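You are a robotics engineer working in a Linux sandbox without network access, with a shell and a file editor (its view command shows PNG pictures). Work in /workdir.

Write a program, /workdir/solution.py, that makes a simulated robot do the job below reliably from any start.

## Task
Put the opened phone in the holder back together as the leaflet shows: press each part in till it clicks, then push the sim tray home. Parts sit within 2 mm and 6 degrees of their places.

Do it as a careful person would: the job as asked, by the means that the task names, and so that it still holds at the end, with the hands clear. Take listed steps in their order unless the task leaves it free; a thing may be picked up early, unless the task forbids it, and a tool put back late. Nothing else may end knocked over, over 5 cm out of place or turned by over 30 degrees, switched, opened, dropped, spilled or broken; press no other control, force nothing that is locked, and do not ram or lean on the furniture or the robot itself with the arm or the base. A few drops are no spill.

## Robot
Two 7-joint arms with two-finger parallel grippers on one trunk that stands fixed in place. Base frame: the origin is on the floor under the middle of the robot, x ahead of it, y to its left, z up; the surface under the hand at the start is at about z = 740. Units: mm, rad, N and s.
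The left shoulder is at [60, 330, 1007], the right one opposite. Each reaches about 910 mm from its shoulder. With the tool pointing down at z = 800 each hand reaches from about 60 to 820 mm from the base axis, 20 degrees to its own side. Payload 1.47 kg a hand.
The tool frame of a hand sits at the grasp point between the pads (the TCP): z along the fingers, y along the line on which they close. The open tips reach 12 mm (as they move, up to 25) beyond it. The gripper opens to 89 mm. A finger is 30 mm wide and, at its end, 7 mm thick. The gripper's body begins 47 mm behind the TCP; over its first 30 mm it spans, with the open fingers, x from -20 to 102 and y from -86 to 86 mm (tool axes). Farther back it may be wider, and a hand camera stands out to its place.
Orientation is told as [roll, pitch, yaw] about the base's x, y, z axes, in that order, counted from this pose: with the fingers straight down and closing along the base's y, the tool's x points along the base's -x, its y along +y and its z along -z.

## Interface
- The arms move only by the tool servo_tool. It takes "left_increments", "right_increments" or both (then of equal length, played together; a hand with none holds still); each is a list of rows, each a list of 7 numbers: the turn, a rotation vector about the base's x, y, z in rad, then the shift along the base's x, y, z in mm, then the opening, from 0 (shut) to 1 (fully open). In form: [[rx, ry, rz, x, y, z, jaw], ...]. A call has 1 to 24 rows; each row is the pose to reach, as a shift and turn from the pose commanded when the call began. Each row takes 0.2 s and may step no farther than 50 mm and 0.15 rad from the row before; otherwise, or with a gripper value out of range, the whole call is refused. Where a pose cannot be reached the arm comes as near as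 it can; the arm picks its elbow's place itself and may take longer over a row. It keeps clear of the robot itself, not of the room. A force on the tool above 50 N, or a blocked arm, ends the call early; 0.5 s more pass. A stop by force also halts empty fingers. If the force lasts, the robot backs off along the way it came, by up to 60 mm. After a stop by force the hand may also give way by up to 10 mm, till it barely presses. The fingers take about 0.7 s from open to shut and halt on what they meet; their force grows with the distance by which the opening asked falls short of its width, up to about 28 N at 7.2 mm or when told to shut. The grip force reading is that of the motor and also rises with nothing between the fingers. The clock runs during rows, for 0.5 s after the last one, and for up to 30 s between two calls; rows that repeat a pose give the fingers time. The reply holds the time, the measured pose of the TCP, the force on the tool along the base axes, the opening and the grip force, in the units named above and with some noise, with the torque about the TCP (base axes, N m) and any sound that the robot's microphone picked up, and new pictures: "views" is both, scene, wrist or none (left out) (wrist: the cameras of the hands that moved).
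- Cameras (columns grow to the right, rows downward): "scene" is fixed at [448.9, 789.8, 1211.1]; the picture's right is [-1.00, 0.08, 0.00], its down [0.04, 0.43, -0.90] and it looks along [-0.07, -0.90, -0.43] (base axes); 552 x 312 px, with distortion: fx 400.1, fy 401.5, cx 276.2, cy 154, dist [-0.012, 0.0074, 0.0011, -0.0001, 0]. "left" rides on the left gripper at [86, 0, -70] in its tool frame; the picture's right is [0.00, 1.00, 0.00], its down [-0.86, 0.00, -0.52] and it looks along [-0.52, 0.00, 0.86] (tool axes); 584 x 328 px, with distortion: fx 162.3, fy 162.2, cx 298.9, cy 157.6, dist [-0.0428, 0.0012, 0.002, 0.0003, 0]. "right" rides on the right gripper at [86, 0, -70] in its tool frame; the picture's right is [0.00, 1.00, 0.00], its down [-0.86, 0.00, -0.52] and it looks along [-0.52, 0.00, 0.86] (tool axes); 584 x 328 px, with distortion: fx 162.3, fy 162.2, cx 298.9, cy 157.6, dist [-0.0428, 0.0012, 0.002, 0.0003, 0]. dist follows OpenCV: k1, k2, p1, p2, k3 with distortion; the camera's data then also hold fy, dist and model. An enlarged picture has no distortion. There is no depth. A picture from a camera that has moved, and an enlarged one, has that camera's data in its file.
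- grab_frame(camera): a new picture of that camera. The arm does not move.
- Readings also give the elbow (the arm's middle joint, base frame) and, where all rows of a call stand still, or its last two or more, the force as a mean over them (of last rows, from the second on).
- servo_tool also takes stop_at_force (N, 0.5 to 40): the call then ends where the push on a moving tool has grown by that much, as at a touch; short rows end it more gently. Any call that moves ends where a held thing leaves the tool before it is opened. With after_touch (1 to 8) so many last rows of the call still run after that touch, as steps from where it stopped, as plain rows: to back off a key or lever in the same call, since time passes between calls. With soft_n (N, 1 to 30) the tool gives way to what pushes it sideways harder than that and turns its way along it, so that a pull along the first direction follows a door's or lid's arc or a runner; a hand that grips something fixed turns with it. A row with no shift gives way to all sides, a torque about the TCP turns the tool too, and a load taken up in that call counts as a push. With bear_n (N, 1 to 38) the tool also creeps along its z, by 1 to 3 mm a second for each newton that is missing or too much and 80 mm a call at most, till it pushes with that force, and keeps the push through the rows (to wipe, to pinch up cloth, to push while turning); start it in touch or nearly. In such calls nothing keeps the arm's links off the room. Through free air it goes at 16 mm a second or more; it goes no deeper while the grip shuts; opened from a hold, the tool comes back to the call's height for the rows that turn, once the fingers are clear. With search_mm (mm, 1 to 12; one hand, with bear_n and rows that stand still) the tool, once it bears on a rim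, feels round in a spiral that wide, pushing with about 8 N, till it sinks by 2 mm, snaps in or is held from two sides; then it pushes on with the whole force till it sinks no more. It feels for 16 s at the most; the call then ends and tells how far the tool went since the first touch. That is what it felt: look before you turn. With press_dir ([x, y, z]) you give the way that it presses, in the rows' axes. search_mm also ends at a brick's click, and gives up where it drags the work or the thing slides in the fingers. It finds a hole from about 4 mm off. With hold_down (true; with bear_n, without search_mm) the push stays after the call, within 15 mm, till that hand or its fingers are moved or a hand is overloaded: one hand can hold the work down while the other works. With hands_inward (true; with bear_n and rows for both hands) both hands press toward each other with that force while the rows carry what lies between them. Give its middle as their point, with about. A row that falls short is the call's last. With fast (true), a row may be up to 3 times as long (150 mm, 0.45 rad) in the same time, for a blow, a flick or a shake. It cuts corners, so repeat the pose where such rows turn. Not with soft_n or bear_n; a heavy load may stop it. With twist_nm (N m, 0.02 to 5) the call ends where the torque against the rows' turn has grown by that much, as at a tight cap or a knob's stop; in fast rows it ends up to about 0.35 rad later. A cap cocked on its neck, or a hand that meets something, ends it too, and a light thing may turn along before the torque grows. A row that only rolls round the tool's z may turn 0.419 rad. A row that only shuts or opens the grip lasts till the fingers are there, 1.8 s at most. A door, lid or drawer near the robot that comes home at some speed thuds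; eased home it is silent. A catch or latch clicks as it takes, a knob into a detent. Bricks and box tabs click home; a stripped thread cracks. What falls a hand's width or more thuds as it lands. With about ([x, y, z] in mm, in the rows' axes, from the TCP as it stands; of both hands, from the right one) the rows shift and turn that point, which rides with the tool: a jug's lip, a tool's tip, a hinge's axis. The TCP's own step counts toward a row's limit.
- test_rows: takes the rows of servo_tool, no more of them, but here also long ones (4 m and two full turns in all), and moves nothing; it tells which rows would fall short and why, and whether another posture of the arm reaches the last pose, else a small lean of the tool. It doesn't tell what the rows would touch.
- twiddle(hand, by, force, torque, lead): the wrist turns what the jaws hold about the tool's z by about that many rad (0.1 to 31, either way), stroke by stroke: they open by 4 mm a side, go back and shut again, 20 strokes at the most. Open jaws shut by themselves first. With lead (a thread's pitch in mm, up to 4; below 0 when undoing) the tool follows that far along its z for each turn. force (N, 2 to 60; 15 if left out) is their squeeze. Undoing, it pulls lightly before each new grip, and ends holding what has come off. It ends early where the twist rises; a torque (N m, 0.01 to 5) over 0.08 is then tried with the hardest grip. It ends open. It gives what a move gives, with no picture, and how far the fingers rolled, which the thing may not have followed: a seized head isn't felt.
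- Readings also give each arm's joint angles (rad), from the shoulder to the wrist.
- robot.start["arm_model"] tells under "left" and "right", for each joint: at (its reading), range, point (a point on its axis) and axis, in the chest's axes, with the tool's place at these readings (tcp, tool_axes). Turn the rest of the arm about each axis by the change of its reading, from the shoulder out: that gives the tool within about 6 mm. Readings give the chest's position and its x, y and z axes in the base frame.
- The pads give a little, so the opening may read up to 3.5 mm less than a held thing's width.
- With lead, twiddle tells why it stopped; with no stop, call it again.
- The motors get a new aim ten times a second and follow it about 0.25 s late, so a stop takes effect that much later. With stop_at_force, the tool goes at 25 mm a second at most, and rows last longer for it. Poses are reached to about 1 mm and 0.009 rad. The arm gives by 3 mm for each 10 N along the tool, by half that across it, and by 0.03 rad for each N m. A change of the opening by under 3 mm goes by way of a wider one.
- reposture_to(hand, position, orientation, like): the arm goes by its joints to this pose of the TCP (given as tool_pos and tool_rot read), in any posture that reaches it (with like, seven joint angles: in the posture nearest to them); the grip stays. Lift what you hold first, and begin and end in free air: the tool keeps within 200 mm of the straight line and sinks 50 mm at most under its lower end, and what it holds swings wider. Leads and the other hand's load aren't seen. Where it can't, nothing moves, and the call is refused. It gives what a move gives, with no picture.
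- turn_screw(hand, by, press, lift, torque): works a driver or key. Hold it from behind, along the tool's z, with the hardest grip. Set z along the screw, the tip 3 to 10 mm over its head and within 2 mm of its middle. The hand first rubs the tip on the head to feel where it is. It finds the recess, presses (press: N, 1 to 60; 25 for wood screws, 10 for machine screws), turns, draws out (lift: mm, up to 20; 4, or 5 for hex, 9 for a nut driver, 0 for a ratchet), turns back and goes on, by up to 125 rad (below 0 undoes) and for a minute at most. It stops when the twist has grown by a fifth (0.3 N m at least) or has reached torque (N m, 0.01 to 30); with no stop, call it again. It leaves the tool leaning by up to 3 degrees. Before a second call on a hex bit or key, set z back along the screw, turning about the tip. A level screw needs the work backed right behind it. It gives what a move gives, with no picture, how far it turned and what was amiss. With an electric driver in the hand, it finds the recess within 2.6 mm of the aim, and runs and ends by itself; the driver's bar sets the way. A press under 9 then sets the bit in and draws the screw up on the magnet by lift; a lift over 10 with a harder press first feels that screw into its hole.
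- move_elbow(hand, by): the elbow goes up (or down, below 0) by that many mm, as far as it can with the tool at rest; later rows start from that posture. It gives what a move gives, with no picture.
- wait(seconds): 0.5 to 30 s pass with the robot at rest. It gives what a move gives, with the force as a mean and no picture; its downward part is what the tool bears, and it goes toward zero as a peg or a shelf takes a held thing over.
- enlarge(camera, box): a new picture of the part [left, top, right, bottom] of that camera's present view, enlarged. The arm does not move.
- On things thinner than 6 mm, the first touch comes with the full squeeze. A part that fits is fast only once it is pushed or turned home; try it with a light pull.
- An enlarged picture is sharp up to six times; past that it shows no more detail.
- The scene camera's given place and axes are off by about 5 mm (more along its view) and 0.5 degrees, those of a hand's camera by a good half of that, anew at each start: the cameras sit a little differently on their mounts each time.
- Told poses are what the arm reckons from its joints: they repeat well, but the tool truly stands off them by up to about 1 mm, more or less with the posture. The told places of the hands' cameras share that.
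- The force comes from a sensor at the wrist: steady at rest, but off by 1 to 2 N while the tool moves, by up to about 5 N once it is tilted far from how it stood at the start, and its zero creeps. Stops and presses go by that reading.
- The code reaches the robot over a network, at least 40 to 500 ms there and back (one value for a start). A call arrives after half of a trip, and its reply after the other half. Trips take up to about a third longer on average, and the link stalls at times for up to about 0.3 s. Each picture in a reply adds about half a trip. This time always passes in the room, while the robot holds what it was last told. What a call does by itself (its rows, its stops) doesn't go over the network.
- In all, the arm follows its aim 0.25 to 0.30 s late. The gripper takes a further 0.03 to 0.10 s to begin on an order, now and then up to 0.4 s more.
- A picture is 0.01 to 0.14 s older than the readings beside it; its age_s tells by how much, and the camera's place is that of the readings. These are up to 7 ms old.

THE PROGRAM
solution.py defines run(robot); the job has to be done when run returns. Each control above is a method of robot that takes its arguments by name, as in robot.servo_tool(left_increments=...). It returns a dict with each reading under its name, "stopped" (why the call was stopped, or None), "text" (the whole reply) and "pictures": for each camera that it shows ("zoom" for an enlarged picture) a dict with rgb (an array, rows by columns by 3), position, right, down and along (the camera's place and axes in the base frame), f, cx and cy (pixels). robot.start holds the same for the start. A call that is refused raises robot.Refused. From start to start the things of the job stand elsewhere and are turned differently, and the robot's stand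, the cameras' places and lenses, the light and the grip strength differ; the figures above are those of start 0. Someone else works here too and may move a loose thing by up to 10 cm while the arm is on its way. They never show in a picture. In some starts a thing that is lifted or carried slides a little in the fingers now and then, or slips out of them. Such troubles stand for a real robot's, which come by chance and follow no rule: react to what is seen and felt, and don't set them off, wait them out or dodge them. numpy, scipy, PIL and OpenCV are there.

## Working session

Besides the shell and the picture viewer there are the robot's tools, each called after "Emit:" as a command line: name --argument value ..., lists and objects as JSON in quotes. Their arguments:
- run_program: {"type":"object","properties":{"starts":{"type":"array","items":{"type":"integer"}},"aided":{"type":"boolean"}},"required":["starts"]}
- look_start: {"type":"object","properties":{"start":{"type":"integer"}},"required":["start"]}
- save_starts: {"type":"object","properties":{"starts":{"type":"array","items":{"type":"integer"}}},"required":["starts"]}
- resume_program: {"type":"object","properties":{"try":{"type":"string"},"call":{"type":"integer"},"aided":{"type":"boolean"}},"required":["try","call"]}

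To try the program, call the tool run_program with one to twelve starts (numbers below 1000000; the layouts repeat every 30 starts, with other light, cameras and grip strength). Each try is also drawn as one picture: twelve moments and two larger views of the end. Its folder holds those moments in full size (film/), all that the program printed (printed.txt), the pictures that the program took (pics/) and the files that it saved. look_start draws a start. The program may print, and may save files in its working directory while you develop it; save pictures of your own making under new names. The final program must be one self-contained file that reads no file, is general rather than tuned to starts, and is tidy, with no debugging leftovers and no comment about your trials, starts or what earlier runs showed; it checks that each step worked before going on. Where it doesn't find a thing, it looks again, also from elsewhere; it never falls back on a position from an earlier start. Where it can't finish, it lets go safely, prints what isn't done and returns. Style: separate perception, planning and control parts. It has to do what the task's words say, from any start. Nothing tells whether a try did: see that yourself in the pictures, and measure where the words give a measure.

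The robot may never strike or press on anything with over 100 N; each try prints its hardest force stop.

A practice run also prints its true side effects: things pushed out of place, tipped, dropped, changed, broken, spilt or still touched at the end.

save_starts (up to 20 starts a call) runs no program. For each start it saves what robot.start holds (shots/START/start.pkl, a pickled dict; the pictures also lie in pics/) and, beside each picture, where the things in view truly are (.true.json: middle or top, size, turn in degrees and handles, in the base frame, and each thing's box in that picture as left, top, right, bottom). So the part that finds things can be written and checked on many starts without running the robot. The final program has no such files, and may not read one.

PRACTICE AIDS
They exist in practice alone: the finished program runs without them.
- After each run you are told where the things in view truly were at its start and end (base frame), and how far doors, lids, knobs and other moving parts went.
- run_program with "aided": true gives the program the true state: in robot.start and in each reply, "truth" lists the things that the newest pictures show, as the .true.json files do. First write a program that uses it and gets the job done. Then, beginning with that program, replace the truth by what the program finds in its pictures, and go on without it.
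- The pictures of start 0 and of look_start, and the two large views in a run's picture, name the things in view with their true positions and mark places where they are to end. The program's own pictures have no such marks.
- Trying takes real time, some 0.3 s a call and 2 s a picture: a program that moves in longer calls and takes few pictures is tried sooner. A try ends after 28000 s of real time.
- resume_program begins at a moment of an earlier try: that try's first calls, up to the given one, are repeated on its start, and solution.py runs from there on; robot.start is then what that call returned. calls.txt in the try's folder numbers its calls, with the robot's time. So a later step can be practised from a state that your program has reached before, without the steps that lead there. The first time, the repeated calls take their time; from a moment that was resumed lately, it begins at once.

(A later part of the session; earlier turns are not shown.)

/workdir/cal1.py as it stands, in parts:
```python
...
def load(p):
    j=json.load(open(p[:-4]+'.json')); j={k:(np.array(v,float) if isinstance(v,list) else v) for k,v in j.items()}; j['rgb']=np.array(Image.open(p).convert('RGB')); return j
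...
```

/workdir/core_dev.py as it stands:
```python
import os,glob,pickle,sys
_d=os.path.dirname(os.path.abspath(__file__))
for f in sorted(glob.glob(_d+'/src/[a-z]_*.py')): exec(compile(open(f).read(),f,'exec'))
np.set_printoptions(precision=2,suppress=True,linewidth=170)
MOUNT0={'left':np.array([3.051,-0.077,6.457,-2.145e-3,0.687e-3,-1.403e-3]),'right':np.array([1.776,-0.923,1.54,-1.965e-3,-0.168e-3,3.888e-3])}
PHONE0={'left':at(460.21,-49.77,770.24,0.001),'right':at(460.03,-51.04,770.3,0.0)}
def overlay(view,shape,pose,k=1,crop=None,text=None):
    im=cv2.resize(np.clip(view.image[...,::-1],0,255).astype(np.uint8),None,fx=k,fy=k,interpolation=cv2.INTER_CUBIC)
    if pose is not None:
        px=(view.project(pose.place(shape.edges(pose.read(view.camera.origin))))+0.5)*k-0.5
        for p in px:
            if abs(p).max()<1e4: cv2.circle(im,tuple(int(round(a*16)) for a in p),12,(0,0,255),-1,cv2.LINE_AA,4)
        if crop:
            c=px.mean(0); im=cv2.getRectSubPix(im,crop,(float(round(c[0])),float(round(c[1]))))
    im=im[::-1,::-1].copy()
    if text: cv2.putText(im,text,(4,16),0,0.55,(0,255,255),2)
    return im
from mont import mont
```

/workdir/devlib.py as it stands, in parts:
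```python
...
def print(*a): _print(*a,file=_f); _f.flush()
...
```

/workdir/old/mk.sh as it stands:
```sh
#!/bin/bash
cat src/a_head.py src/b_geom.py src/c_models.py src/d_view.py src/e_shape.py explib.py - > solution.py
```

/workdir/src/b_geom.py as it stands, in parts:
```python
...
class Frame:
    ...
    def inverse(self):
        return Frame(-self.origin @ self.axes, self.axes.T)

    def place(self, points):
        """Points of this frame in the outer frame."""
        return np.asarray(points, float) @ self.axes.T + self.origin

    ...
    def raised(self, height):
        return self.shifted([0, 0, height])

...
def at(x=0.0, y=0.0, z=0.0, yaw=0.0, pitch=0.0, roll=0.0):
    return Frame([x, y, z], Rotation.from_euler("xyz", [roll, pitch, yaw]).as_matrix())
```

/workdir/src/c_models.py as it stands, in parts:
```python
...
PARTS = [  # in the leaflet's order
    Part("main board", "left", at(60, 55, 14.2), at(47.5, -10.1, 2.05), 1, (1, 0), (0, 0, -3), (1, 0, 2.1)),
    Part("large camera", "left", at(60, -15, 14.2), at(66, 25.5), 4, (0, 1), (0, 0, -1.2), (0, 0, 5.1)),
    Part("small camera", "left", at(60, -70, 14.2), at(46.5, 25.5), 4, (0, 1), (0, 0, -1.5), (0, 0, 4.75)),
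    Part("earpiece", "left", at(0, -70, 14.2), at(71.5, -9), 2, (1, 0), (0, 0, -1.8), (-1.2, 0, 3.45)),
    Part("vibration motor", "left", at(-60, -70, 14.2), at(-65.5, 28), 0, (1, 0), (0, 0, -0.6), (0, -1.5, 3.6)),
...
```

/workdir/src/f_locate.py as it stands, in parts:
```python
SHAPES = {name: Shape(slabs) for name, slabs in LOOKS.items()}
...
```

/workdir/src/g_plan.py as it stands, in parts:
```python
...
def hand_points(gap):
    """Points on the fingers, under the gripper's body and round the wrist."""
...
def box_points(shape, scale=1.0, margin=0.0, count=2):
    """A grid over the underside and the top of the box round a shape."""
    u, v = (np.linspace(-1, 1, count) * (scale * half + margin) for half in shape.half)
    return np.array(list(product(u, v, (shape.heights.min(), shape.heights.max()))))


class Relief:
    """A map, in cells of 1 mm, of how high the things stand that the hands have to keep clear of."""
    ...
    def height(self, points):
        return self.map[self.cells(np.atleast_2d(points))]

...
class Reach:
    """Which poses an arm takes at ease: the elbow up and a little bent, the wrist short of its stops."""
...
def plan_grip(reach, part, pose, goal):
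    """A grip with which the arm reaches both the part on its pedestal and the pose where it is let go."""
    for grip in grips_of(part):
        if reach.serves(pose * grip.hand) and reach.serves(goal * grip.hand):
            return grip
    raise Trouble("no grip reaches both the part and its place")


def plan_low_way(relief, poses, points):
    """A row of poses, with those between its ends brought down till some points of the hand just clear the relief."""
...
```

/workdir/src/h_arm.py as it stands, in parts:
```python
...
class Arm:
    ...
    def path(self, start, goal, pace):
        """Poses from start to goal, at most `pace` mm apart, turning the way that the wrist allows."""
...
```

```bash
cd /workdir && cat src/j_fit.py && cat lw.py && cat tail_t.py
```

```text
# ---------------------------------------------------------------------------------------------------------------------
# The job: handling the parts
# ---------------------------------------------------------------------------------------------------------------------

SQUEEZE = {"vibration motor": 6, "battery": 3.5, "cover": 4, "sim tray": 4.5}  # mm; else 2.5
ATTEMPTS = 14
SLOT_SEARCH = sorted(product((0, 1.1, -1.1), (0, 0.4, -0.4, 0.8, -0.8, 1.3, -1.3)),  # along the phone, and up
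                     key=lambda step: np.hypot(0.7 * step[0], step[1]))


class Handler(Finder):
    """Grips, carries, lays down, draws along and presses the part."""

    def reach_for(self, pose, grip):
        """Lower the open fingers round the part, after a last look at it. Gives its pose."""
        arm, part = self.arm, self.part
        up = np.cross(np.cross((pose * grip.hand).axes[:, 1], [0, 0, 1]), (pose * grip.hand).axes[:, 1])
        rise = 16 - min(part.hold[2] + 3, 0) + self.shape.radius * np.sin(pose.tilt)
        self.go((pose * grip.hand).shifted(rise * up), grip.width + 14)
        view = arm.look(at(*pose.origin), self.shape.radius + 5)
        match = locate(view, self.shape, pose, 4, 0.05 if part.symmetry else 0, (1, 1, 0.02, 1e-3, 1e-3, 0.05))
        note("before grip", part.name, match, view, pose)
        if match.score > 0.6 - 0.12 * (not grip.slack) and match.colour > 0.45:
            pose = match.pose
        elif not grip.slack:
            raise Trouble("it is no longer where it was")
        hand = pose * grip.hand
        above = hand.shifted(up * (grip.slack and grip.slack + 2))
        if arm.move(above, pace=3.5, opening=grip.width + 7, stop_at_force=3):
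            raise Trouble("the fingers met something on their way down")
        if grip.slack:
            arm.feel(hand.origin - arm.aim.origin)
            note("* pinch short by", (arm.pose.origin - hand.origin) @ up, "slack", grip.slack)
        else:
            arm.settle(hand, (0.6, 0.6, 0.5))
        return pose

    def lift(self, grip, held):
        arm, low = self.arm, self.arm.aim
        note("grip", arm.gap, arm.read("grip_force"), round(np.degrees(grip.hand.tilt)))
        self.held = held
        arm.move(*(low.raised(up) for up in ((3, 6) if self.part is MOTOR else (4, 8, 20))), pace=12, rest=0)
        if not arm.holds(grip.width):
            if arm.grips:
                arm.move(low.raised(1), pace=4, stop_at_force=3)
            raise Slipped("it did not stay in the fingers")

    def see_gripped(self, guess, sag):
        """A picture of the part between the fingers, and its pose there."""
        view = self.arm.look(guess, self.shape.radius + 3)
        match = locate(view, self.shape, guess, 4, 0, (2, 2, sag, 0.1, 0.2, 0.05))
        note("gripped", self.part.name, match, view, guess)
        if match.score < 0.5:
            raise Trouble("it is not to be seen between the fingers")
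        return view, match.pose

    def shut_flat(self, pose, grip):
        """Shut the fingers on the part, again and again till it does not tip. Gives its picture and its pose."""
        for _ in range(6):
            self.arm.ease_fingers(grip.width - SQUEEZE.get(self.part.name, 2.5))
            view, seen = self.see_gripped(pose, 3)
            if abs(seen.axes[:, 2] @ self.arm.pose.axes[:, 1]) < 0.045:
                return view, seen
            self.arm.ease_fingers(grip.width + 4)
        raise Trouble("it tips over in the fingers")

    def pick(self, pose, grip):
        pose = self.reach_for(pose, grip)
        if self.part is MOTOR and not grip.slack:  # held tipped, it would be flung aside when let go
            self.shut_flat(pose, grip)
        else:
            self.arm.ease_fingers(grip.width - SQUEEZE.get(self.part.name, 2.5) - (1.2 if grip.slack else 0))
        held = self.arm.pose.inverse() * pose
        held.origin[1] = grip.hand.inverse().origin[1]
        self.lift(grip, held)

    def release(self):
        arm = self.arm
        self.held = None
        arm.ease_fingers(arm.gap + 5)
        arm.move(arm.aim.raised(4), arm.aim.raised(30), pace=16)

    def carry_low(self, goal):
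        """Carry the part to a hand pose close over the ground, so that it has not far to fall."""
        arm = self.arm
        points = np.vstack([hand_points(arm.gap), self.held.place(box_points(self.shape, count=3))])
        way = plan_low_way(self.relief(), [arm.aim, *arm.path(arm.aim, goal, 8)], points)
        if arm.move(*way, pace=15):
            raise Trouble("the hand met something on its way")

    def approach(self, hand):
        """Carry the part to a hand pose in the phone's frame, and measure the phone from there or from aside."""
        for aside in (0, 30, 60, 90, 120):
            stand = hand.shifted([0, aside * self.reach.outward, aside / 4])
            marks = self.marks_in_sight(stand, stand * self.held, self.arm.gap)
            if marks and self.reach.allows(self.phone * stand):
                self.go(self.phone * stand)
                if self.refresh_phone(marks):
                    break
        if not self.arm.is_at(self.phone * hand, 6):
            self.go(self.phone * hand)

    def set_down(self, grip, place):
        """Line the held part up over a place, lower it till it or the fingers touch, and let it go.

        Leaning fingers stop short over a pocket: their corner would spring the parts beside it.
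        """
        arm = self.arm
        self.see_in_hand(grip)
        now = arm.pose * self.held
        over = at(*place.origin[:2], now.origin[2] - 3, place.yaw)
        hand = over * self.held.inverse()
        if now.tilt < 0.06 or not self.reach.allows(hand, hand.raised(-10)):
            hand = over * now.levelled().inverse() * arm.pose
        arm.move(hand, pace=4, stop_at_force=4)
        aim, drop = hand, over.origin[2] - place.origin[2] + 3
        if grip.slack and self.part not in (RIBBON, COVER, TRAY):
            drop = min(drop - 5, self.relief().clearance(hand, arm.gap + 5) - 1.2)
        for _ in range(4):
            touched = arm.feel([0, 0, hand.origin[2] - drop - arm.aim.origin[2]], 1.5)
            miss = (arm.pose.origin - hand.origin) * [1, 1, 0]
            note("down", bool(arm.reply["stopped"]), miss, (arm.pose * self.held).origin[2] - place.origin[2])
            if not arm.holds(grip.width):
                raise Slipped("it left the fingers")
            if np.linalg.norm(miss) < 0.4:
                break
            aim = aim.shifted(-0.3 * miss)
            arm.move(Frame([*aim.origin[:2], arm.pose.origin[2] + 3], hand.axes), pace=4)
        if grip.slack and touched:
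            arm.move(arm.aim.raised(0.7))
        self.release()

    def lay_down(self):
        """Put the held part down on the mat, as nearly right side up as the hand can turn it."""
        arm = self.arm
        hand, place = plan_laying(self.reach, self.relief(), self.mat, self.part, arm.pose, self.held, arm.gap)
        note("* lay down", place, np.degrees(place.tilt), np.degrees((hand * self.held).tilt), "hand", hand, np.degrees(hand.tilt))
        self.go(hand.raised(18))
        arm.move(hand.raised(7), pace=4, stop_at_force=4)
        arm.feel([0, 0, -12], 1.5)
        note("* touched", arm.pose.origin - hand.origin, arm.gap)
        self.whereabouts = place
        self.release()

    def drag(self, spot, shift, swing=0.0, force=4.0):
        """Bear with a fingertip on a spot of a part that lies in the phone, and draw and turn the part with it."""
        arm = self.arm
        self.touch(spot, 4.5)
        pressed, pivot = arm.aim.raised(-GIVE * force), at(*spot)
        lag = (0.4 + 0.07 * force) * shift / max(np.linalg.norm(shift), 1)
        goal = pivot.shifted(shift + lag) * at(yaw=swing) * pivot.inverse() * pressed
        arm.move(pressed, goal, pace=1.5, stop_at_force=force + 6)
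        note("* dragged", force, shift, np.degrees(swing), arm.read("wrist_force"), bool(arm.reply["stopped"]))
        arm.move(arm.aim.raised(2 + GIVE * force), arm.aim.raised(14 + GIVE * force), pace=12, rest=0)

    def shove(self, hand, shift):
        """Lower the shut fingers to just above the ground at that pose, and push what lies before them by the shift."""
        arm = self.arm
        self.go(hand.raised(20), 0)
        if arm.move(hand.raised(3), pace=4, stop_at_force=4):
            raise Trouble("the fingers met something on their way down")
        start = arm.aim.raised(0.5) if arm.feel([0, 0, -4]) else hand.raised(0.7)
        stuck = arm.move(start, start.shifted(shift), pace=4, stop_at_force=8) and arm.is_at(start, 12)
        note("* shoved", shift, arm.pose.origin - start.origin, arm.read("wrist_force"))
        back = arm.aim.shifted(-5 * shift / np.linalg.norm(shift))
        arm.move(back, back.raised(12), pace=8, rest=0)
        if stuck:
            raise Trouble("it is stuck")

    def press(self, part, forces=(5, 9)):
        """Press on a part in the phone, harder each time, till it clicks."""
        arm, owed = self.arm, self.progress.owed
        crown = (self.phone * part.seat).place(part.crown)
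        self.touch(crown + [0, 0, 1], 4, 3)
        note("press", 3, arm.pose.place(CORNER)[2] - crown[2], self.progress.owed)
        for force in forces:
            if self.progress.owed < max(owed, 1):
                break
            arm.feel([0, 0, -3 - 0.7 * force], force)
            note("press", force, arm.pose.place(CORNER)[2] - crown[2], self.progress.owed)
        arm.move(arm.aim.raised(12), pace=6, rest=0)

    def let_go(self, slipped=False):
        """After a mishap, empty the hand where that does no harm."""
        arm = self.arm
        if self.held and arm.grips and not slipped:
            with suppress(Trouble):
                self.lay_down()
            if self.held and arm.grips:
                arm.feel([0, 0, self.table - arm.pose.origin[2]], 2, 4)
        if self.held:
            self.whereabouts, self.held = (arm.pose * self.held).levelled(), None
        arm.move(arm.aim, opening=arm.gap + 5, rest=3)
        arm.move(arm.aim.raised(2), rest=0)


class Fitter(Handler):
    """Brings one part after another home, whatever happens to it on the way."""

    def fit(self, part):
        self.part, self.whereabouts, self.beddings, self.pushes = part, None, 0, []
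        failures = losses = 0
        self.progress.owed, self.progress.pops = int(part is not TRAY), 0
        if part is COVER:  # it will hide the phone
            self.face_seat()
            self.refresh_phone(phone_with(self.progress.fitted))
        for _ in range(ATTEMPTS):
            try:
                if self.advance(self.find(failures), failures):
                    self.progress.fitted.append(part)
                    return
                failures = 0
            except Trouble as trouble:
                note("RETRY", trouble)
                reason, failures, losses = trouble, failures + 1, losses + isinstance(trouble, Lost)
                if losses == 2 or isinstance(trouble, Jammed):
                    raise
                self.let_go(isinstance(trouble, Slipped))
        raise Trouble(reason if failures else "it does not come to lie as it should")

    def find(self, failures):
        """The part's pose. A quick look serves where it lies on its pedestal or in its place; else it is hunted for."""
        part, last, pose = self.part, self.whereabouts, None
        if last is None or failures % 3 != 2 and lies_at(part, last, self.mat * part.rest, 3, 0.08):
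            pose = self.find_on_mat()
            if pose:
                self.overviews[PARTS.index(part)] = self.overlook()
                note("overview", part.name, self.overviews[PARTS.index(part)])
        elif failures % 3 != 2 and part is not TRAY and lies_at(part, last, self.seat, NEAR, 0.1):
            pose = self.find_in_phone(last.yaw)
        elif not failures and abs(last.tilt - QUARTER) < 0.1:
            pose = self.confirm(self.shape, last)
        self.whereabouts = pose or self.hunt((last or self.mat * part.rest).origin)
        return self.whereabouts

    def advance(self, pose, failures):
        """Take the next step with the part at that pose, another one after each failure. Tells whether it is home."""
        part = self.part
        if part is not TRAY and lies_at(part, pose, self.seat, NEAR, 0.6):
            local, self.beddings = offset(part, pose, self.seat), self.beddings + 1
            stubborn = self.beddings % 3 == 0 and not (lined_up(part, local, 1) and local.tilt < 0.05)
            if self.progress.owed <= 0 or fit_to_bed(part, local) and not stubborn:
                self.bed_in(pose, *((0.6, (5, 9, 15)) if self.beddings > 1 else (1.5, (5, 9))))
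                return True
        rest = self.mat * part.rest
        if lies_at(part, pose, rest, 5, 0.08) and abs(pose.origin[2] - rest.origin[2]) < 3 and failures % 3 != 2:
            pose = rest * offset(part, pose, rest)
            if part is TRAY:
                return self.fit_tray(pose)
            plans = [(plan_grip(self.reach, part, pose, self.seat), self.seat)]
        else:
            plans = plan_pinches(self.reach, self.relief(), part, pose, rest if part is TRAY else self.seat)
        if not plans or failures % 5 == 4:
            self.dislodge(pose)
            return False
        grip, place = plans[3 * max(failures - 1, 0) % len(plans)]
        if grip.slack:
            note("* pinch", len(plans), np.degrees((pose * grip.hand).tilt), pose * grip.hand, "to", place)
        self.pick(pose, grip)
        self.deliver(grip, place)
        return False

    def dislodge(self, pose):
        """Push the part to where the fingers can get at it, in another way each time that it has stayed put."""
        futile = sum(np.linalg.norm(pose.origin - point) < 2.5 for point in self.pushes)
        self.pushes.append(pose.origin)
        shoves = plan_shoves(self.reach, self.relief(), self.part, pose)
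        if shoves:
            self.shove(*shoves[futile % len(shoves)])
        elif futile < 2 and np.all(abs(self.phone.read(pose.origin)) < (80, 38, 14)):
            inward = (self.phone.origin - pose.origin) * [1, 1, 0]
            self.drag(pose.place(box_points(self.shape, 0)).max(0), 12 * inward / np.linalg.norm(inward))
        else:
            raise Trouble("the fingers cannot get at it")

    def deliver(self, grip, place):
        """Take the held part to its place in the phone, or the sim tray to its pedestal, or lay it down."""
        if place is None:
            self.lay_down()
        elif self.part is TRAY:
            self.go((place * grip.hand).raised(14))
            self.set_down(grip, place)
            self.whereabouts = None
        else:
            seat = self.phone.inverse() * place
            if self.part is MOTOR:  # after a longer fall it would roll away
                self.carry_low((place * grip.hand).raised(14))
            self.approach((seat * grip.hand).raised(14))
            self.set_down(grip, self.phone * seat * at(*MISS.pop(self.part.name, ())))
            self.whereabouts = self.phone * seat

    def draw_in(self, pose, tolerance):
        """Bring a part that lies near its place into it."""
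        part = self.part
        for force in (4, 4, 5, 7, None):
            local = offset(part, pose, self.seat).levelled()
            self.whereabouts = at(*self.seat.origin, pose.yaw - local.yaw)
            if self.progress.owed <= 0 or lined_up(part, local, tolerance) or sits(part, local) and not force:
                return
            if not force or not fit_to_bed(part, local):
                raise Trouble("it does not slide into its place")
            spot = (self.seat * local).place(part.crown)
            shift = (self.seat.place(part.crown) - spot) * [1, 1, 0]
            if part is RIBBON and np.linalg.norm(shift) > 6:  # stop short, to see whether it has turned
                shift *= 1 - 4 / np.linalg.norm(shift)
            self.drag(spot, shift, -local.yaw, force)
            pose = self.find_in_phone(self.whereabouts.yaw)
            if pose is None:
                raise Trouble("it has gone astray")

    def bed_in(self, pose, tolerance, forces):
        """Bring the part into its place and press it till it clicks."""
        part = self.part
        self.draw_in(pose, tolerance)
        self.press(part, forces)
        self.refasten()
        if self.progress.owed > 0:
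            raise Trouble("it does not click")
        if part in UNGUIDED:
            looks = (self.find_in_phone(self.whereabouts.yaw) for _ in range(3))
            if not any(pose and sits(part, offset(part, pose, self.seat)) for pose in looks):
                raise Jammed("it has clicked in askew")

    def refasten(self):
        """Press again what has been heard to spring out, beginning with the parts nearest to the one in work."""
        def distance(part):
            apart = abs(part.seat.read(self.part.seat.origin)[:2]) - SHAPES[part.name].half
            return np.linalg.norm(np.maximum(apart, 0))

        for part in sorted(reversed(self.progress.fitted), key=distance):
            if 0 < self.progress.owed <= self.progress.pops:
                self.press(part)

    # --- the sim tray

    def grip_tray(self, pose, grip):
        """Grip the tray flat and lift it. Gives how far off the camera is when it judges its distance by its size."""
        pose = self.reach_for(pose, grip)
        view, seen = self.shut_flat(pose, grip)
        flat = view.slide(seen, pose.origin[2])
        bias = (flat.origin - seen.origin) @ self.arm.pose.axes
        self.lift(grip, self.arm.pose.inverse() * flat)
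        return bias

    def feel_cover(self, grip):
        """The height of the phone's floor, by a touch on the cover with the tips that reach below the held tray."""
        arm = self.arm
        tips = [[x, 0, -tip_depth(grip.width)] for x in (-FINGER, FINGER)]
        hands = [self.phone * at(TRAY.seat.origin[0]) * grip.hand * at(pitch=lean) for lean in LEANS]
        hand = next(filter(self.reach.serves, hands), hands[0])
        hand = hand.raised(self.phone.origin[2] + COVER_TOP - hand.place(tips)[:, 2].min())
        self.go(hand.raised(9))
        arm.move(hand.raised(4), pace=4, stop_at_force=4)
        if not arm.feel([0, 0, -8]):
            raise Trouble("the fingers did not feel the cover")
        return arm.pose.place(tips)[:, 2].min() - COVER_TOP

    def slide_in(self, grip, bias):
        """Feed the held tray into its slot till the fingers are nearly at the phone. Gives its pose there."""
        def feed(distance, force):
            arm.feel(distance * inward, force)
            note("slot", mouth.read((arm.pose * self.held).origin), arm.read("wrist_force"))
            return mouth.read((arm.pose * self.held).origin)[1]

        arm = self.arm
        floor = self.feel_cover(grip)
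        self.approach(MOUTH * at(0, -8) * self.held.inverse())
        note("floor felt - seen", floor - self.phone.origin[2])
        self.phone = at(*self.phone.origin[:2], floor, self.phone.yaw)
        seen = self.see_gripped(arm.pose * self.held.shifted(-bias), 1)[1]
        self.held = (arm.pose.inverse() * seen).shifted(bias)
        mouth, inward = self.phone * MOUTH, self.phone.axes[:, 1]
        for aside, height in SLOT_SEARCH:
            hand = mouth * at(aside, -4, height) * self.held.inverse()
            arm.move(hand, pace=4)
            arm.settle(hand, (0.35, 1, 0.2), hop=-3 * inward)
            depth = feed(11, 1.5)
            for _ in range(2):
                if 1.2 < depth < 5:  # caught on the edge of the floor inside
                    arm.move(arm.aim.shifted(-0.7 * inward).raised(0.35))
                    depth = feed(5, 3)
            if depth > 5 and feed(13.5 - depth, 3) > 10:
                return arm.pose * self.held
            arm.move(arm.aim.shifted(-(mouth.read((arm.pose * self.held).origin)[1] + 4) * inward), pace=3)
            if not arm.holds(grip.width):
                raise Trouble("it left the fingers")
        raise Trouble("it does not enter its slot")

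    def push_tray(self, height, start, end, force):
        """Push on the end of the tray, with the fingers' corner at that height, between two distances from the phone.

        The push is light: a hard one at the phone's side would spring the cover.
        """
        arm, inward = self.arm, self.phone.axes[:, 1]
        hand = self.phone * at(TRAY.seat.origin[0], -SIDE - start, height, -QUARTER, 0.3) * at(*-CORNER)
        self.go(hand, 0)
        arm.settle(hand, (2, 2, 0.3), hop=-3 * inward)
        arm.feel((start - end) * inward, force, 1.2)
        note("pushed", -SIDE - self.phone.read(arm.pose.place(CORNER))[1], self.phone.read(arm.pose.place(CORNER))[2] - height, bool(arm.reply["stopped"]))
        arm.move(arm.aim.shifted(-20 * inward), pace=8)

    def see_overhang(self):
        slot = self.phone * at(TRAY.seat.origin[0], -SIDE - 8)
        self.face(slot.origin, 55)
        view = self.arm.look(slot, 24)
        note("* overhang", "-", view, tray_overhang(view, self.phone), dict(phone=(self.phone.origin, self.phone.axes)))
        return tray_overhang(view, self.phone)

    def fit_tray(self, pose):
        arm = self.arm
        grip = plan_grip(self.reach, TRAY, pose, self.phone * MOUTH * at(0, 15))
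        tray = self.slide_in(grip, self.grip_tray(pose, grip))
        height, self.held, self.whereabouts = self.phone.read(tray.origin)[2] - 0.3, None, tray
        arm.ease_fingers(grip.width + 8)
        arm.move(*(arm.aim.shifted(-back * self.phone.axes[:, 1]) for back in (6, 20)), pace=8)
        overhang = self.see_overhang()
        for force in (3, 4, 6, 6, 7):
            if overhang > 7.5:  # its end droops, so the flat of the fingers brings it nearly home
                self.push_tray(height - 8, overhang + 8, 2, force)
                overhang = self.see_overhang()
        if overhang < 1.5:
            raise Trouble("it did not stay in its slot")
        for force, lower in ((3, 0), (3, 0.7), (4, 0), (6, 0.7), (9, 0)):
            self.refasten()
            self.push_tray(height - lower, overhang + 8, -3, force)
            if self.see_overhang() < 0.8 and self.progress.owed <= 0:
                return True
        raise Jammed("it does not go home")
from core_dev import *
import matplotlib; matplotlib.use('Agg'); import matplotlib.pyplot as plt
st=pickle.load(open(sorted(glob.glob('shots/*/start.pkl'))[0],'rb')); reach=Reach(st,'left')
class A(Arm):
    def __init__(s): s.reach=reach
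fig,ax=plt.subplots(4,1,figsize=(10,9))
for a,(ph,m) in zip(ax,[((510,-100),(514,172,11)),((660,-100),(686,148,-22)),((510,50),(486,273,30)),((560,-150),(565,61,-28))]):
    phone=at(*ph,770.2); mat=at(m[0],m[1],740,np.radians(m[2])); r=Relief(phone,mat,'left',PARTS[:4],PARTS[5:])
    pose=mat*MOTOR.rest; g=plan_grip(reach,MOTOR,pose,phone*MOTOR.seat); held=g.hand.inverse()
    s=(pose*g.hand).raised(6); goal=(phone*MOTOR.seat*g.hand).raised(14)
    pts=np.vstack([hand_points(10),held.place(box_points(SHAPES[MOTOR.name],count=3))])
    way=plan_low_way(r,[s,*A().path(s,goal,8)],pts)
    P=np.array([(w*held).origin for w in way]); d=np.linalg.norm((P-P[0])[:,:2],axis=1)
    a.plot(d,P[:,2]-740,'.-'); dd=np.linspace(0,1,300); a.plot(dd*d[-1],r.height(P[0]+np.outer(dd,P[-1]-P[0]))-740); a.set_title(f'{ph} lean {np.degrees(g.hand.tilt):.0f} yaw {np.degrees(g.hand.yaw):.0f}',fontsize=8)
plt.tight_layout(); plt.savefig('pics/a.png',dpi=70)
ONLY=None; DROPS={}; FLIP=[]; STOP=None
_Fitter=Fitter
class Fitter(_Fitter):
    def fit(s,part):
        if ONLY and part.name not in ONLY: return
        print('=====',part.name,'%.0f/%.0fs'%(s.arm.reply['clock'],_time.time()-_T0)); s.flip=part.name in FLIP
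        try: super().fit(part); RES.append(part.name+':True')
        except Trouble as t:
            print('TROUBLE',t); RES.append(part.name+':False'); note('* TRUTH',truth_of(s,part))
            if not ONLY: raise
    def hunt(s,point):
        try: p=super().hunt(point)
        except Trouble:
            s.overlook(); note('* TRUTH',truth_of(s,s.part),point); raise
        t=truth_of(s,s.part); c=p.place(box_points(s.shape).mean(0))
        note('* found',s.phone.read(c)+[0,0,PHONE_FLOOR],'tilt %.0f'%np.degrees(p.tilt),*(('err',np.round(c-t[0]['centre']),'true tilt',t[0]['tilt']) if t else ()),'%.0fs'%(_time.time()-_T0))
        return p
    def drop(s,f):
        a=s.arm; f,side=f if isinstance(f,tuple) else (f,0); r=s.mat*s.part.rest; e=s.seat
        now=a.aim*s.held; d=e.origin-r.origin; d[2]=0; d/=np.linalg.norm(d)
        P=at(*(r.origin+f*(e.origin-r.origin)+[side,0,0]),now.yaw+min(f,1)*wrap(e.yaw-now.yaw)*s.first)*now.levelled().inverse()*now
        s.first=0
        g=P*s.held.inverse()
        if not s.reach.allows(g): g=a.aim.shifted(P.origin-now.origin)
        g=g.raised(s.table+43-min(g.place(hand_points(0))[:,2].min(),(g*s.held).place(box_points(s.shape))[:,2].min()))
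        s.go(g.shifted(-25*d)); w=a.gap+5; note('* DROP',f,side)
        try: a.play([g.shifted(k*d) for k in (-20,0,20,30,30)],[a.opening,w,w,w,w])
        except Trouble: pass
        a.opening=w
        raise Trouble('dropped on purpose')
    def lift(s,grip,held):
        super().lift(grip,held); s.first=not grip.slack
        if DROPS.get(s.part.name): s.drop(DROPS[s.part.name].pop(0))
    def advance(s,pose,failures):
        if s.flip:
            s.flip=False; s.arm.move(s.arm.aim)
            fake=pose*at(z=s.shape.body.top)*OVER
            for _ in range(2):
                grip,_=([(g,None) for g in sorted(pinches_of(s.reach,s.relief(),s.part,fake),key=lambda g:laying(s.part,g.hand)[1])]+[(0,0)])[0]
                if not grip: raise TimeUp
                s.pick(fake,grip); s.lay_down(); fake=s.whereabouts
                if fake.tilt<1: break
            note('* FLIPPED'); s.whereabouts=fake.levelled(); return False
        return super().advance(pose,failures)
    def measure_phone(s):
        if not ONLY or any(p.side==s.arm.side and p.name in ONLY for p in PARTS): super().measure_phone()
_run=run
def run(robot):
    try: _run(robot)
    except TimeUp: RES.append('TIME UP')
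    summary(); _print('real %.0f s'%(_time.time()-_T0))
```

```bash
cd /workdir && wc -l src/*.py && cat src/k*.py && cat mk.sh final.py
```

```text
    15 src/a_head.py
    66 src/b_geom.py
    96 src/c_models.py
    64 src/d_view.py
   196 src/e_shape.py
   182 src/f_locate.py
   415 src/g_plan.py
   192 src/h_arm.py
   281 src/i_job.py
   430 src/j_fit.py
    30 src/k_run.py
  1967 total


def assemble(hands):
    for hand in hands.values():
        hand.arm.unwind(hand.rest)
        hand.park()
    working = None
    for side, part in [(side, None) for side in hands] + [(part.side, part) for part in PARTS]:
        if working and working is not hands[side]:
            working.park()
        working = hands[side]
        if part:
            working.fit(part)
        else:
            working.measure_phone()


def run(robot):
    progress = Progress()
    hands = {side: Fitter(robot, side, progress) for side in ("right", "left")}
    try:
        assemble(hands)
        print("The phone is back together.")
    except Trouble as trouble:
        undone = [part.name for part in PARTS if part not in progress.fitted]
        print(f"Stopped at the {undone[0]}: {trouble}. Not done: {', '.join(undone)}.")
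    for hand in hands.values():
        with suppress(Trouble):
            hand.let_go()
            hand.park()
#!/bin/bash
cat src/[a-y]_*.py devlib.py - > solution.py
"""Builds solution.py from src/ without the development notes."""
import ast, glob, re
text = "".join(open(f).read() for f in sorted(glob.glob("src/[a-y]_*.py")))
text = text.replace(' * at(*MISS.pop(self.part.name, ()))', '')
text = text.replace('MISS = {}\n\n\ndef note(*words):\n    pass\n\n\n', '\n')
tree, lines, drop = ast.parse(text), text.split("\n"), set()
def is_note(n): return isinstance(n, ast.Expr) and isinstance(n.value, ast.Call) and getattr(n.value.func, "id", "") == "note"
for n in ast.walk(tree):
    if is_note(n) or isinstance(n, ast.If) and not n.orelse and all(map(is_note, n.body)):
        drop |= set(range(n.lineno - 1, n.end_lineno))
text = "\n".join(l for i, l in enumerate(lines) if i not in drop)
text = re.sub(r"\n{4,}", "\n\n\n", text)
ast.parse(text)
assert "note(" not in text and "MISS" not in text
open("solution.py", "w").write(text)
print(len(text.split("\n")), "lines; long:", [i + 1 for i, l in enumerate(text.split("\n")) if len(l) > 120])
```

```bash
cd /workdir && cat > lw.py <<'E'
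from core_dev import *
st=pickle.load(open(sorted(glob.glob('shots/*/start.pkl'))[0],'rb')); reach=Reach(st,'left')
class A(Arm):
    def __init__(s): s.reach=reach
for ph,m in [((510,-100),(514,172,11)),((660,-100),(686,148,-22)),((510,50),(486,273,30)),((560,-150),(565,61,-28))]:
    phone=at(*ph,770.2); mat=at(m[0],m[1],740,np.radians(m[2])); r=Relief(phone,mat,'left',PARTS[:4],PARTS[5:])
    pose=mat*MOTOR.rest; g=plan_grip(reach,MOTOR,pose,phone*MOTOR.seat); held=g.hand.inverse()
    s=(pose*g.hand).raised(6); goal=(phone*MOTOR.seat*g.hand).raised(14)
    pts=np.vstack([hand_points(10),held.place(box_points(SHAPES[MOTOR.name],count=3))])
    way=plan_low_way(r,[s,*A().path(s,goal,8)],pts)
    P=np.array([(w*held).origin for w in way]); d=np.linalg.norm((P-P[0])[:,:2],axis=1)
    print(ph,'lean %.0f yaw %.0f'%(np.degrees(g.hand.tilt),np.degrees(g.hand.yaw)))
    print(' d',np.round(d).astype(int).tolist()); print(' z',np.round(P[:,2]-740).astype(int).tolist()); print(' r',np.round(r.height(P)-740).astype(int).tolist())
E
python lw.py; grep -n "class Relief" -A75 src/g_plan.py
```

```text
(510, -100) lean 0 yaw 90
 d [0, 8, 16, 24, 32, 39, 47, 55, 63, 71, 79, 87, 95, 103, 110, 118, 126, 134, 142, 150, 158, 166]
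 z [20, 20, 20, 20, 15, 10, 10, 10, 6, 6, 6, 6, 6, 11, 16, 25, 37, 41, 41, 41, 41, 44]
 r [14, 4, 4, 4, 4, 0, 0, 0, 0, 0, 0, 0, 0, 0, 0, 0, 0, 10, 10, 10, 35, 32]
(660, -100) lean 0 yaw 90
 d [0, 8, 15, 23, 31, 39, 46, 54, 62, 70, 77, 85, 93, 101, 108, 116, 124, 131, 139, 147, 155, 162, 170, 178]
 z [20, 20, 20, 20, 16, 10, 10, 10, 10, 6, 6, 6, 6, 6, 6, 12, 16, 25, 37, 41, 41, 41, 41, 44]
 r [14, 4, 4, 4, 4, 0, 0, 0, 0, 0, 0, 0, 0, 0, 0, 0, 0, 0, 0, 10, 10, 34, 35, 32]
(510, 50) lean 0 yaw 90
 d [0, 8, 15, 23, 31, 38, 46, 54, 61, 69, 77, 84, 92, 100, 107]
 z [20, 20, 20, 20, 20, 16, 16, 24, 36, 40, 41, 41, 41, 41, 44]
 r [14, 4, 4, 4, 4, 4, 4, 0, 0, 0, 10, 10, 10, 35, 32]
(560, -150) lean 0 yaw 90
 d [0, 8, 15, 23, 30, 38, 45, 53, 60, 68, 75, 83, 90, 98, 105, 113, 120, 128, 135, 143, 150]
 z [20, 20, 20, 20, 20, 16, 10, 10, 10, 10, 6, 6, 14, 25, 36, 40, 41, 41, 41, 41, 44]
 r [14, 4, 4, 4, 4, 4, 0, 0, 0, 0, 0, 0, 0, 0, 0, 0, 10, 10, 34, 35, 32]
62:class Relief:
63-    """A map, in cells of 1 mm, of how high the things stand that the hands have to keep clear of."""
64-
65-    SPAN = 600
66-
67-    def __init__(self, phone, mat, side, fitted, waiting):
68-        self.phone, self.corner, self.table = phone, phone.origin[:2] - self.SPAN, phone.origin[2] - PHONE_FLOOR
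69-        self.limit = max(phone.origin[0], mat.origin[0]) + LEAFLET
70-        self.map = np.full((2 * self.SPAN, 2 * self.SPAN), self.table)
71-        self.add(phone, HOLDER)
72-        self.add(mat, SHAPES[f"{side} mat"].slabs)
73-        for part in PARTS:
74-            slabs, body = SHAPES[part.name].slabs, SHAPES[part.name].body
75-            if part in fitted:
76-                self.add(phone * part.seat, slabs)
77-            if part.side == side:
78-                pedestal = body._replace(length=PEDESTAL * body.length, width=PEDESTAL * body.width, corner=0, top=0)
79-                self.add(mat * part.rest, slabs if part in waiting else [pedestal])
80-        self.map = cv2.dilate(self.map, np.ones((3, 3)))
81-
82-    def cells(self, points):
83-        return tuple(np.clip(np.round(points[:, :2] - self.corner).astype(int), 0, 2 * self.SPAN - 1).T)
84-
85-    def add(self, frame, slabs):
86-        size = int(max(np.hypot(abs(s.u) + s.length / 2, abs(s.v) + s.width / 2) for s in slabs)) + 1
87-        points = np.mgrid[-size:size + 1, -size:size + 1, :1].reshape(3, -1).T + frame.origin
88-        owner = slab_at(slabs, frame.read(points)[:, :2])
89-        cells, tops = self.cells(points[owner >= 0]), np.array([s.top for s in slabs])[owner[owner >= 0]]
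90-        self.map[cells] = np.maximum(self.map[cells], frame.origin[2] + tops)
91-
92-    def height(self, points):
93-        return self.map[self.cells(np.atleast_2d(points))]
94-
95-    def bears(self, points):
96-        """Whether a thing of these points may rest there: neither in the air nor under the table."""
97-        return (points[:, 2] - self.height(points)).min() < 8 and points[:, 2].min() > self.table - 8
98-
99-    def sighted(self, eye, point):
100-        """Where the line of sight through a point comes down to a thing that lies on the relief."""
101-        heights = self.phone.origin[2] + np.arange(15, -PHONE_FLOOR, -1)
102-        line = eye + np.outer((heights - eye[2]) / (point[2] - eye[2]), point - eye)
103-        return line[np.argmax(heights < self.height(line) + 3)]
104-
105-    def hides(self, eye, points):
106-        """The share of the points that something hides from the eye."""
107-        rays = (eye - points) / (eye - points)[:, 2:]
108-        return np.any([self.height(points + up * rays) > points[:, 2] + up for up in range(5, 40, 2)], axis=0).mean()
109-
110-    def clearance(self, hand, gap):
111-        """How far the hand is above everything; a hand that would stand in the leaflet has none."""
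112-        points = hand.place(hand_points(gap))
113-        beyond = points[:, 0] - self.limit - 0.4 * (points[:, 2] - self.phone.origin[2])
114-        return (points[:, 2] - self.height(points)).min() if beyond.max() < 0 else -np.inf
115-
116-
117-class Reach:
118-    """Which poses an arm takes at ease: the elbow up and a little bent, the wrist short of its stops."""
119-
120-    TWIST = (0.2, 5.3)
121-
122-    def __init__(self, start, side):
123-        model = start["arm_model"][side]
124-        shoulder, elbow, wrist = (np.array(model["point"][i]) for i in (1, 3, 5))
125-        self.shoulder = np.array(start["chest position"]) + shoulder @ np.array(start["chest axes"])
126-        self.length = np.linalg.norm(elbow - shoulder) + np.linalg.norm(wrist - elbow) - 12
127-        self.tool = abs((wrist - model["tcp"]) @ model["tool_axes"][2])
128-        self.offset = np.sqrt(np.sum((wrist - model["tcp"]) ** 2) - self.tool ** 2)
129-        self.outward = 1 if side == "left" else -1
130-
131-    def bearing(self, point):
132-        return np.arctan2(point[1] - self.shoulder[1], point[0] - self.shoulder[0])
133-
134-    def twist(self, pose):
135-        """How far the wrist is turned from its first stop, where the camera is on the shoulder's side."""
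136-        return wrap(self.outward * (pose.yaw - self.bearing(pose.origin)) - 2.8) + 2.8
137-
```

```bash
cd /workdir && cat src/h_arm.py && sed -n 1,140p src/i_job.py
```

```text
# ---------------------------------------------------------------------------------------------------------------------
# Control
# ---------------------------------------------------------------------------------------------------------------------

class Progress:
    """What both hands know: roughly where the phone is, what is in it, and how many clicks are still to be heard."""

    def __init__(self):
        self.phone, self.fitted = at(560, 0), []
        self.owed = self.pops = 0

    def hear(self, reply):
        sounds = " ".join(line for line in reply.get("text", "").splitlines() if line.startswith("heard"))
        if sounds:
            note("   !", sounds)
        self.pops += sounds.count("pop")
        self.owed += sounds.count("pop") - sounds.count("snap") - sounds.count("click")


class Arm:
    """One arm with its gripper and camera."""

    def __init__(self, robot, side, progress):
        self.robot, self.side, self.progress = robot, side, progress
        self.reach = Reach(robot.start, side)
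        self.take(robot.start)
        self.aim, self.opening = self.pose, self.gap
        self.lens = View(robot.start["pictures"][side])
        self.eye, self.pictures = self.pose.inverse() * self.lens.told, 1
        self.mount, self.white = np.zeros(6), white_of(self.lens)

    def order(self, control, **arguments):
        try:
            reply = control(**arguments)
        except self.robot.Refused as refusal:
            raise Trouble(f"the robot refused a move ({refusal})")
        self.progress.hear(reply)
        return reply

    def take(self, reply):
        self.reply = reply
        self.pose = at(*self.read("tool_pos"), *self.read("tool_rot")[::-1])

    def read(self, name):
        return np.array(self.reply[f"{self.side}_{name}"], float)

    @property
    def gap(self):
        return float(self.read("finger_gap"))

    @property
    def grips(self):
        return self.read("grip_force") > 1.5 and self.gap > 3

    @property
    def contorted(self):
        """Whether the shoulder has swung round or the wrist has flipped over."""
        joints = self.read("joint angles")
        return abs(joints[0]) > 2.2 or joints[5] < -1.1

    def holds(self, width):
        return self.grips and -2.5 < self.gap - width < 1.5

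    def is_at(self, pose, distance):
        miss = pose.step_to(self.pose)
        return np.linalg.norm(miss[:3]) < distance and np.linalg.norm(miss[3:]) < 0.015 + distance / 150

    def play(self, poses, openings=None, **options):
        """Send poses as the rows of one call. Tells whether something stopped the hand."""
        rows = [[*Rotation.from_matrix(pose.axes @ self.aim.axes.T).as_rotvec().tolist(),
                 *(pose.origin - self.aim.origin).tolist(), float(opening / OPEN)]
                for pose, opening in zip(poses, openings or [self.opening] * len(poses))]
        self.take(self.order(self.robot.servo_tool, **{f"{self.side}_increments": rows}, **options))
        stopped = self.reply["stopped"]
        if stopped and "stop_at_force" not in options or not stopped and not self.is_at(poses[-1], 8):
            note("   !", stopped, poses[-1].step_to(self.pose), self.gap, self.read("joint angles"))
        self.aim = poses[-1] if not stopped and self.is_at(poses[-1], 8) else self.pose
        if stopped and "left the tool" in stopped:
            raise Slipped("it left the fingers")
        return bool(stopped)

    def unwind(self, *poses):
        """Go by the joints into the plain posture with the elbow up, at the first of these poses with a way to it."""
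        reach = self.reach
        for pose in poses:
            like = [-reach.outward * reach.bearing(pose.origin), 0.4, 0, 1.9, 0, 1, reach.twist(pose) - np.pi]
            with suppress(Trouble):
                self.take(self.order(self.robot.reposture_to, hand=self.side, position=pose.origin.tolist(),
                                     orientation=Rotation.from_matrix(pose.axes).as_euler("xyz").tolist(),
                                     like=[float(angle) for angle in like]))
                self.aim = self.pose
                return

    def path(self, start, goal, pace):
        """Poses from start to goal, at most `pace` mm apart, turning the way that the wrist allows."""
        def numbers(pose):
            lean = Rotation.from_matrix(pose.axes @ turn(-pose.yaw)).as_rotvec()
            return np.array([*pose.origin, self.reach.yaw(pose), *lean])

        first, last = numbers(start), numbers(goal)
        shift, swing, tilt = (np.linalg.norm(change) for change in np.split(last - first, [3, 4]))
        steps = np.linspace(first, last, int(max(shift / pace, (swing + tilt) / 0.13)) + 2)[1:]
        return [Frame(step[:3], Rotation.from_rotvec(step[4:]).as_matrix() @ turn(step[3])) for step in steps]

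    def move(self, *goals, pace=40, opening=None, rest=1, **options):
        """Go through the goals in straight lines, as far as the arm follows. Tells whether something stopped it."""
        if opening is not None:
            self.opening = float(np.clip(opening, 0, OPEN))
        poses = [pose for start, goal in zip((self.aim, *goals), goals) for pose in self.path(start, goal, pace)]
        poses += poses[-1:] * rest
        for rows in np.array_split(poses, (len(poses) - 1) // 22 + 1):
            stopped = self.play(list(rows), **options)
            if self.aim is not rows[-1]:
                break
        return stopped

    def travel(self, goal, floor, load, opening=None):
        """Go up till the hand and the points of its load are above the floor, then across, and down to the goal."""
        def clear(pose):
            return pose.raised(max(floor - pose.place(points)[:, 2].min(), 0))

        def glide(*goals, **options):
            if self.move(*goals, pace=pace, **options):
                raise Trouble("the hand met something on its way")

        def cross(**options):
            glide(*map(clear, [self.aim, *self.path(self.aim, goal, pace - 1)]), **options)

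        points, pace = np.vstack([hand_points(0), *load]), 20 if load else 30
        if opening not in (None, self.opening) and not self.is_at(clear(self.pose), 5):
            glide(clear(self.aim), rest=0)
        cross(opening=opening)
        if not self.is_at(clear(goal), 6) or not load and self.contorted:
            note("* unwinding", self.read("joint angles"), clear(goal).step_to(self.pose))
            glide(clear(self.aim).raised(40))
            self.unwind(clear(goal).raised(40), *(self.reach.upright(clear(end).raised(100).origin, end.yaw)
                                                  for end in (self.pose, goal)))
            cross()
        for _ in range(3):
            if self.is_at(goal, 1):
                return
            if not self.is_at(self.aim, 1):
                self.aim = self.pose
            glide(goal, **{"stop_at_force": 7} if goal.origin[2] < clear(goal).origin[2] - 12 else {})
        if not self.is_at(goal, 3):
            raise Trouble("the arm does not get there")

    def ease_fingers(self, opening):
        """Move the fingers slowly: shut at speed, they tip a thin part over."""
        openings = [*np.linspace(self.opening, opening, 13)[1:], opening, opening]
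        self.opening = opening
        self.play([self.aim] * len(openings), openings)

    def feel(self, shift, force=2.0, pace=0.8):
        """Creep by the shift till the push has grown by the force. Tells whether it did."""
        return self.move(self.aim.shifted(shift), pace=pace, rest=0, stop_at_force=force)

    def settle(self, goal, tolerance, hop=(0, 0, 3)):
        """The arm lands with some scatter: hop off and land again till it is within the tolerances of the goal."""
        aim = goal
        for _ in range(8):
            miss = self.pose.origin - goal.origin
            if np.all(abs(miss) <= tolerance):
                break
            aim = aim.shifted(-0.3 * miss)
            if self.move(aim.shifted(hop), aim, pace=4, stop_at_force=4):
                break

    def view(self, picture):
        """The camera's told place is steadier than the hand's, so each picture also tells where the hand is."""
        view = View(picture, self.mount, self.white)
        self.pictures += 1
        self.eye = self.eye.nudged(self.eye.step_to(self.pose.inverse() * view.told) / self.pictures)
        self.pose = view.told * self.eye.inverse()
        return view

    def look_around(self):
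        return self.view(self.order(self.robot.grab_frame, camera=self.side)["pictures"][self.side])

    def look(self, pose, radius):
        """An enlarged picture of what lies within the radius of a pose."""
        return self.look_at(pose.place([radius * turn(angle)[:, 0] for angle in np.arange(8) * np.pi / 4]))

    def look_at(self, points, margin=0):
        """An enlarged picture of some points."""
        pixels = self.lens.project(points, (self.pose * self.eye).nudged(self.mount))
        size = self.lens.size * np.clip(((np.ptp(pixels, axis=0) + 2 * margin) / self.lens.size).max(), 1 / 6, 1)
        corner = np.clip((pixels.min(0) + pixels.max(0) - size) / 2, 0, self.lens.size - size)
        box = [*corner.tolist(), *(corner + size).tolist()]
        return self.view(self.order(self.robot.enlarge, camera=self.side, box=box)["pictures"]["zoom"])


# ---------------------------------------------------------------------------------------------------------------------
# The job: finding things
# ---------------------------------------------------------------------------------------------------------------------

MISS = {}


def note(*words):
    pass


class Finder:
    """Finds things with one arm. The arms reckon places a little differently, so each keeps its own measurements."""

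    def __init__(self, robot, side, progress):
        self.arm, self.progress = Arm(robot, side, progress), progress
        self.reach = self.arm.reach
        self.rest = self.reach.facing((540, 450 * self.reach.outward, TABLE + 170))
        self.phone = self.mat = None
        self.part = None         # the part being worked on
        self.whereabouts = None  # where it was last, once it is off its pedestal
        self.held = None         # its pose in the hand's frame, while it is held
        self.beddings = 0        # how often it has been found near its place
        self.pushes = []         # the points from which it has been pushed
        self.overviews = {}      # the mat and the phone, as they were before each part was picked up

    @property
    def table(self):
        return TABLE if self.phone is None else self.phone.origin[2] - PHONE_FLOOR

    @property
    def shape(self):
        return SHAPES[self.part.name]

    @property
    def seat(self):
        return self.phone * self.part.seat

    @property
    def middle(self):
        return at(*(self.phone.origin + self.mat.origin)[:2] / 2, self.table)

    def relief(self):
        return Relief(self.phone, self.mat, self.arm.side, self.progress.fitted, PARTS[PARTS.index(self.part) + 1:])

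    def go(self, goal, opening=None):
        """Travel clear above everything on the table."""
        load = [self.held.place(box_points(self.shape))] if self.held else []
        self.arm.travel(goal, self.table + (43 if load else 51), load, opening)

    def park(self):
        self.go(self.rest, OPEN)

    def view_from(self, point, height, yaw=0.0):
        """Bring the open hand over a point, or as near to that as it reaches upright."""
        self.go(self.reach.upright((point[0], point[1], self.table + height), yaw), OPEN)

    def face(self, point, distance, yaw=0.0):
        """Point the open hand at a point, from that far above it."""
        self.go(self.reach.lean_to((0, 0, -distance), self.reach.facing(point, yaw)), OPEN)

    def touch(self, point, slack, force=2.0, yaw=0.0):
        """Lower a corner of the shut fingers onto a point whose height is known within the slack. Gives its height."""
        pose = self.reach.lean_to(CORNER, self.reach.facing(point, yaw), PRESS_LEAN)
        self.go(pose.raised(slack + 6), 0)
        self.arm.move(pose.raised(slack), pace=4, stop_at_force=4)
        if not self.arm.feel([0, 0, -2 * slack - force], force):
            raise Trouble("the fingers felt nothing there")
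        return self.arm.pose.place(CORNER)[2]

    def survey(self, name, z, near, yaw=0.0):
        """Find the phone or a mat in wide pictures, from several places if need be."""
        centre = near
        for shift in ((-120, 0), (-120, 0), (-200, 90), (-200, -90), (0, 0), (-60, 120), (-60, -120)):
            self.view_from(at(*centre[:2], 0, yaw).place([*shift, 0]), 230, yaw)
            match = locate(self.arm.look_around(), SHAPES[name], at(*near[:2], z), 260, np.pi, count=5)
            note("survey", name, match)
            if match.score > 0.55 and match.colour > 0.55:
                return match.pose
            centre = match.pose.origin if centre is near else near
        raise Trouble(f"the {name} is not to be seen")

    def measure_phone(self):
        """Find the phone, and from it how the camera sits on the hand."""
        arm = self.arm
        for swing in (0, 0.25, -0.25):
            rough = self.progress.phone = self.survey("phone", TABLE + PHONE_FLOOR, self.progress.phone.origin)
            views = []
            for back, height, yaw in ((95, 130, 0), (13, 90, 2.5), (13, 90, 1.0), (13, 90, -0.7)):
                self.view_from(rough.place([-back, 0, 0]), height, (yaw + swing) * self.reach.outward)
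                views.append(arm.look(rough * at(-13), 52))
            spot = (locate_bed(views[-1], rough).place([-30, 0, 0]) + rough.place([-30, 0, 0])) / 2
            mount, phone, accord = calibrate(views, rough, self.touch(spot, 11))
            note("phone", phone, mount * [1, 1, 1, 1e3, 1e3, 1e3], accord)
            if accord > 0.9:
                arm.mount, self.phone = mount, phone
                return
        raise Trouble("the pictures of the phone do not agree")

    def marks_in_sight(self, hand, part, gap):
        """The phone's marks that are not hidden with the hand and the part at these poses in the phone's frame."""
        marks, eye = phone_with(self.progress.fitted), self.arm.eye.nudged(self.arm.mount).origin
        half = self.shape.body.length / 2, self.shape.body.width / 2
        shown = marks.only(lambda points: unhidden(hand.read(points), eye, gap, hand.inverse() * part, half))
        return shown if len(shown.points) > 0.3 * len(marks.points) and self.part is not COVER else None

    def refresh_phone(self, marks):
        """Measure the phone anew, since the arm's reckoning shifts with its posture. Tells whether it was seen."""
        view = self.arm.look_at(self.phone.place(marks.outline), 8)
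        starts = [self.phone * at(u, v) for u, v in ((0, 0), (2.5, 0), (-2.5, 0), (0, 2.5), (0, -2.5))]
        match = max((fit([view], marks, start, self.phone, (3, 3, 3, 0.003, 0.003, 0.01)) for start in starts),
                    key=lambda match: match.score)
        note("approach", self.part.name, match, view, self.phone, dict(shown=marks.outline, n=len(self.progress.fitted)), self.arm.read("joint angles")[:3])
        near = np.linalg.norm(match.pose.origin - self.phone.origin) < 2
        seen = convincing(match, 0.5, 0.6) if near else convincing(match, 0.65, 0.8)
        if seen:
            self.phone = match.pose.levelled()
        return seen

    def inspect(self, guess):
        """Look closely at the part's pedestal, and feel how high the part lies. Gives its pose, or None."""
        part = self.part
        self.face(guess.origin, 55)
        view = self.arm.look(guess, self.shape.radius + 10)
        match = locate(view, self.shape, guess, 10, 0.12 if part.symmetry else 0, (20, 20, 1, 1e-3, 1e-3, 0.5))
        note("inspect", part.name, match, view, guess)
        if not convincing(match):
            return None
        pose = view.slide(match.pose, self.touch(match.pose.place(part.crown), 4.5) - part.crown[2])
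        note("felt", pose.origin[2] - self.table, "seen", match.pose.origin[2] - self.table)
        pose = fit([view], self.shape, pose, pose, LYING).pose
        self.mat = self.mat.shifted(pose.origin - guess.origin)
        return pose

    def find_on_mat(self):
        """The pose of the part on its pedestal, or None. Where it is not, the mat may have been moved."""
        pose = self.mat and self.inspect(self.mat * self.part.rest)
        if pose is None:
```

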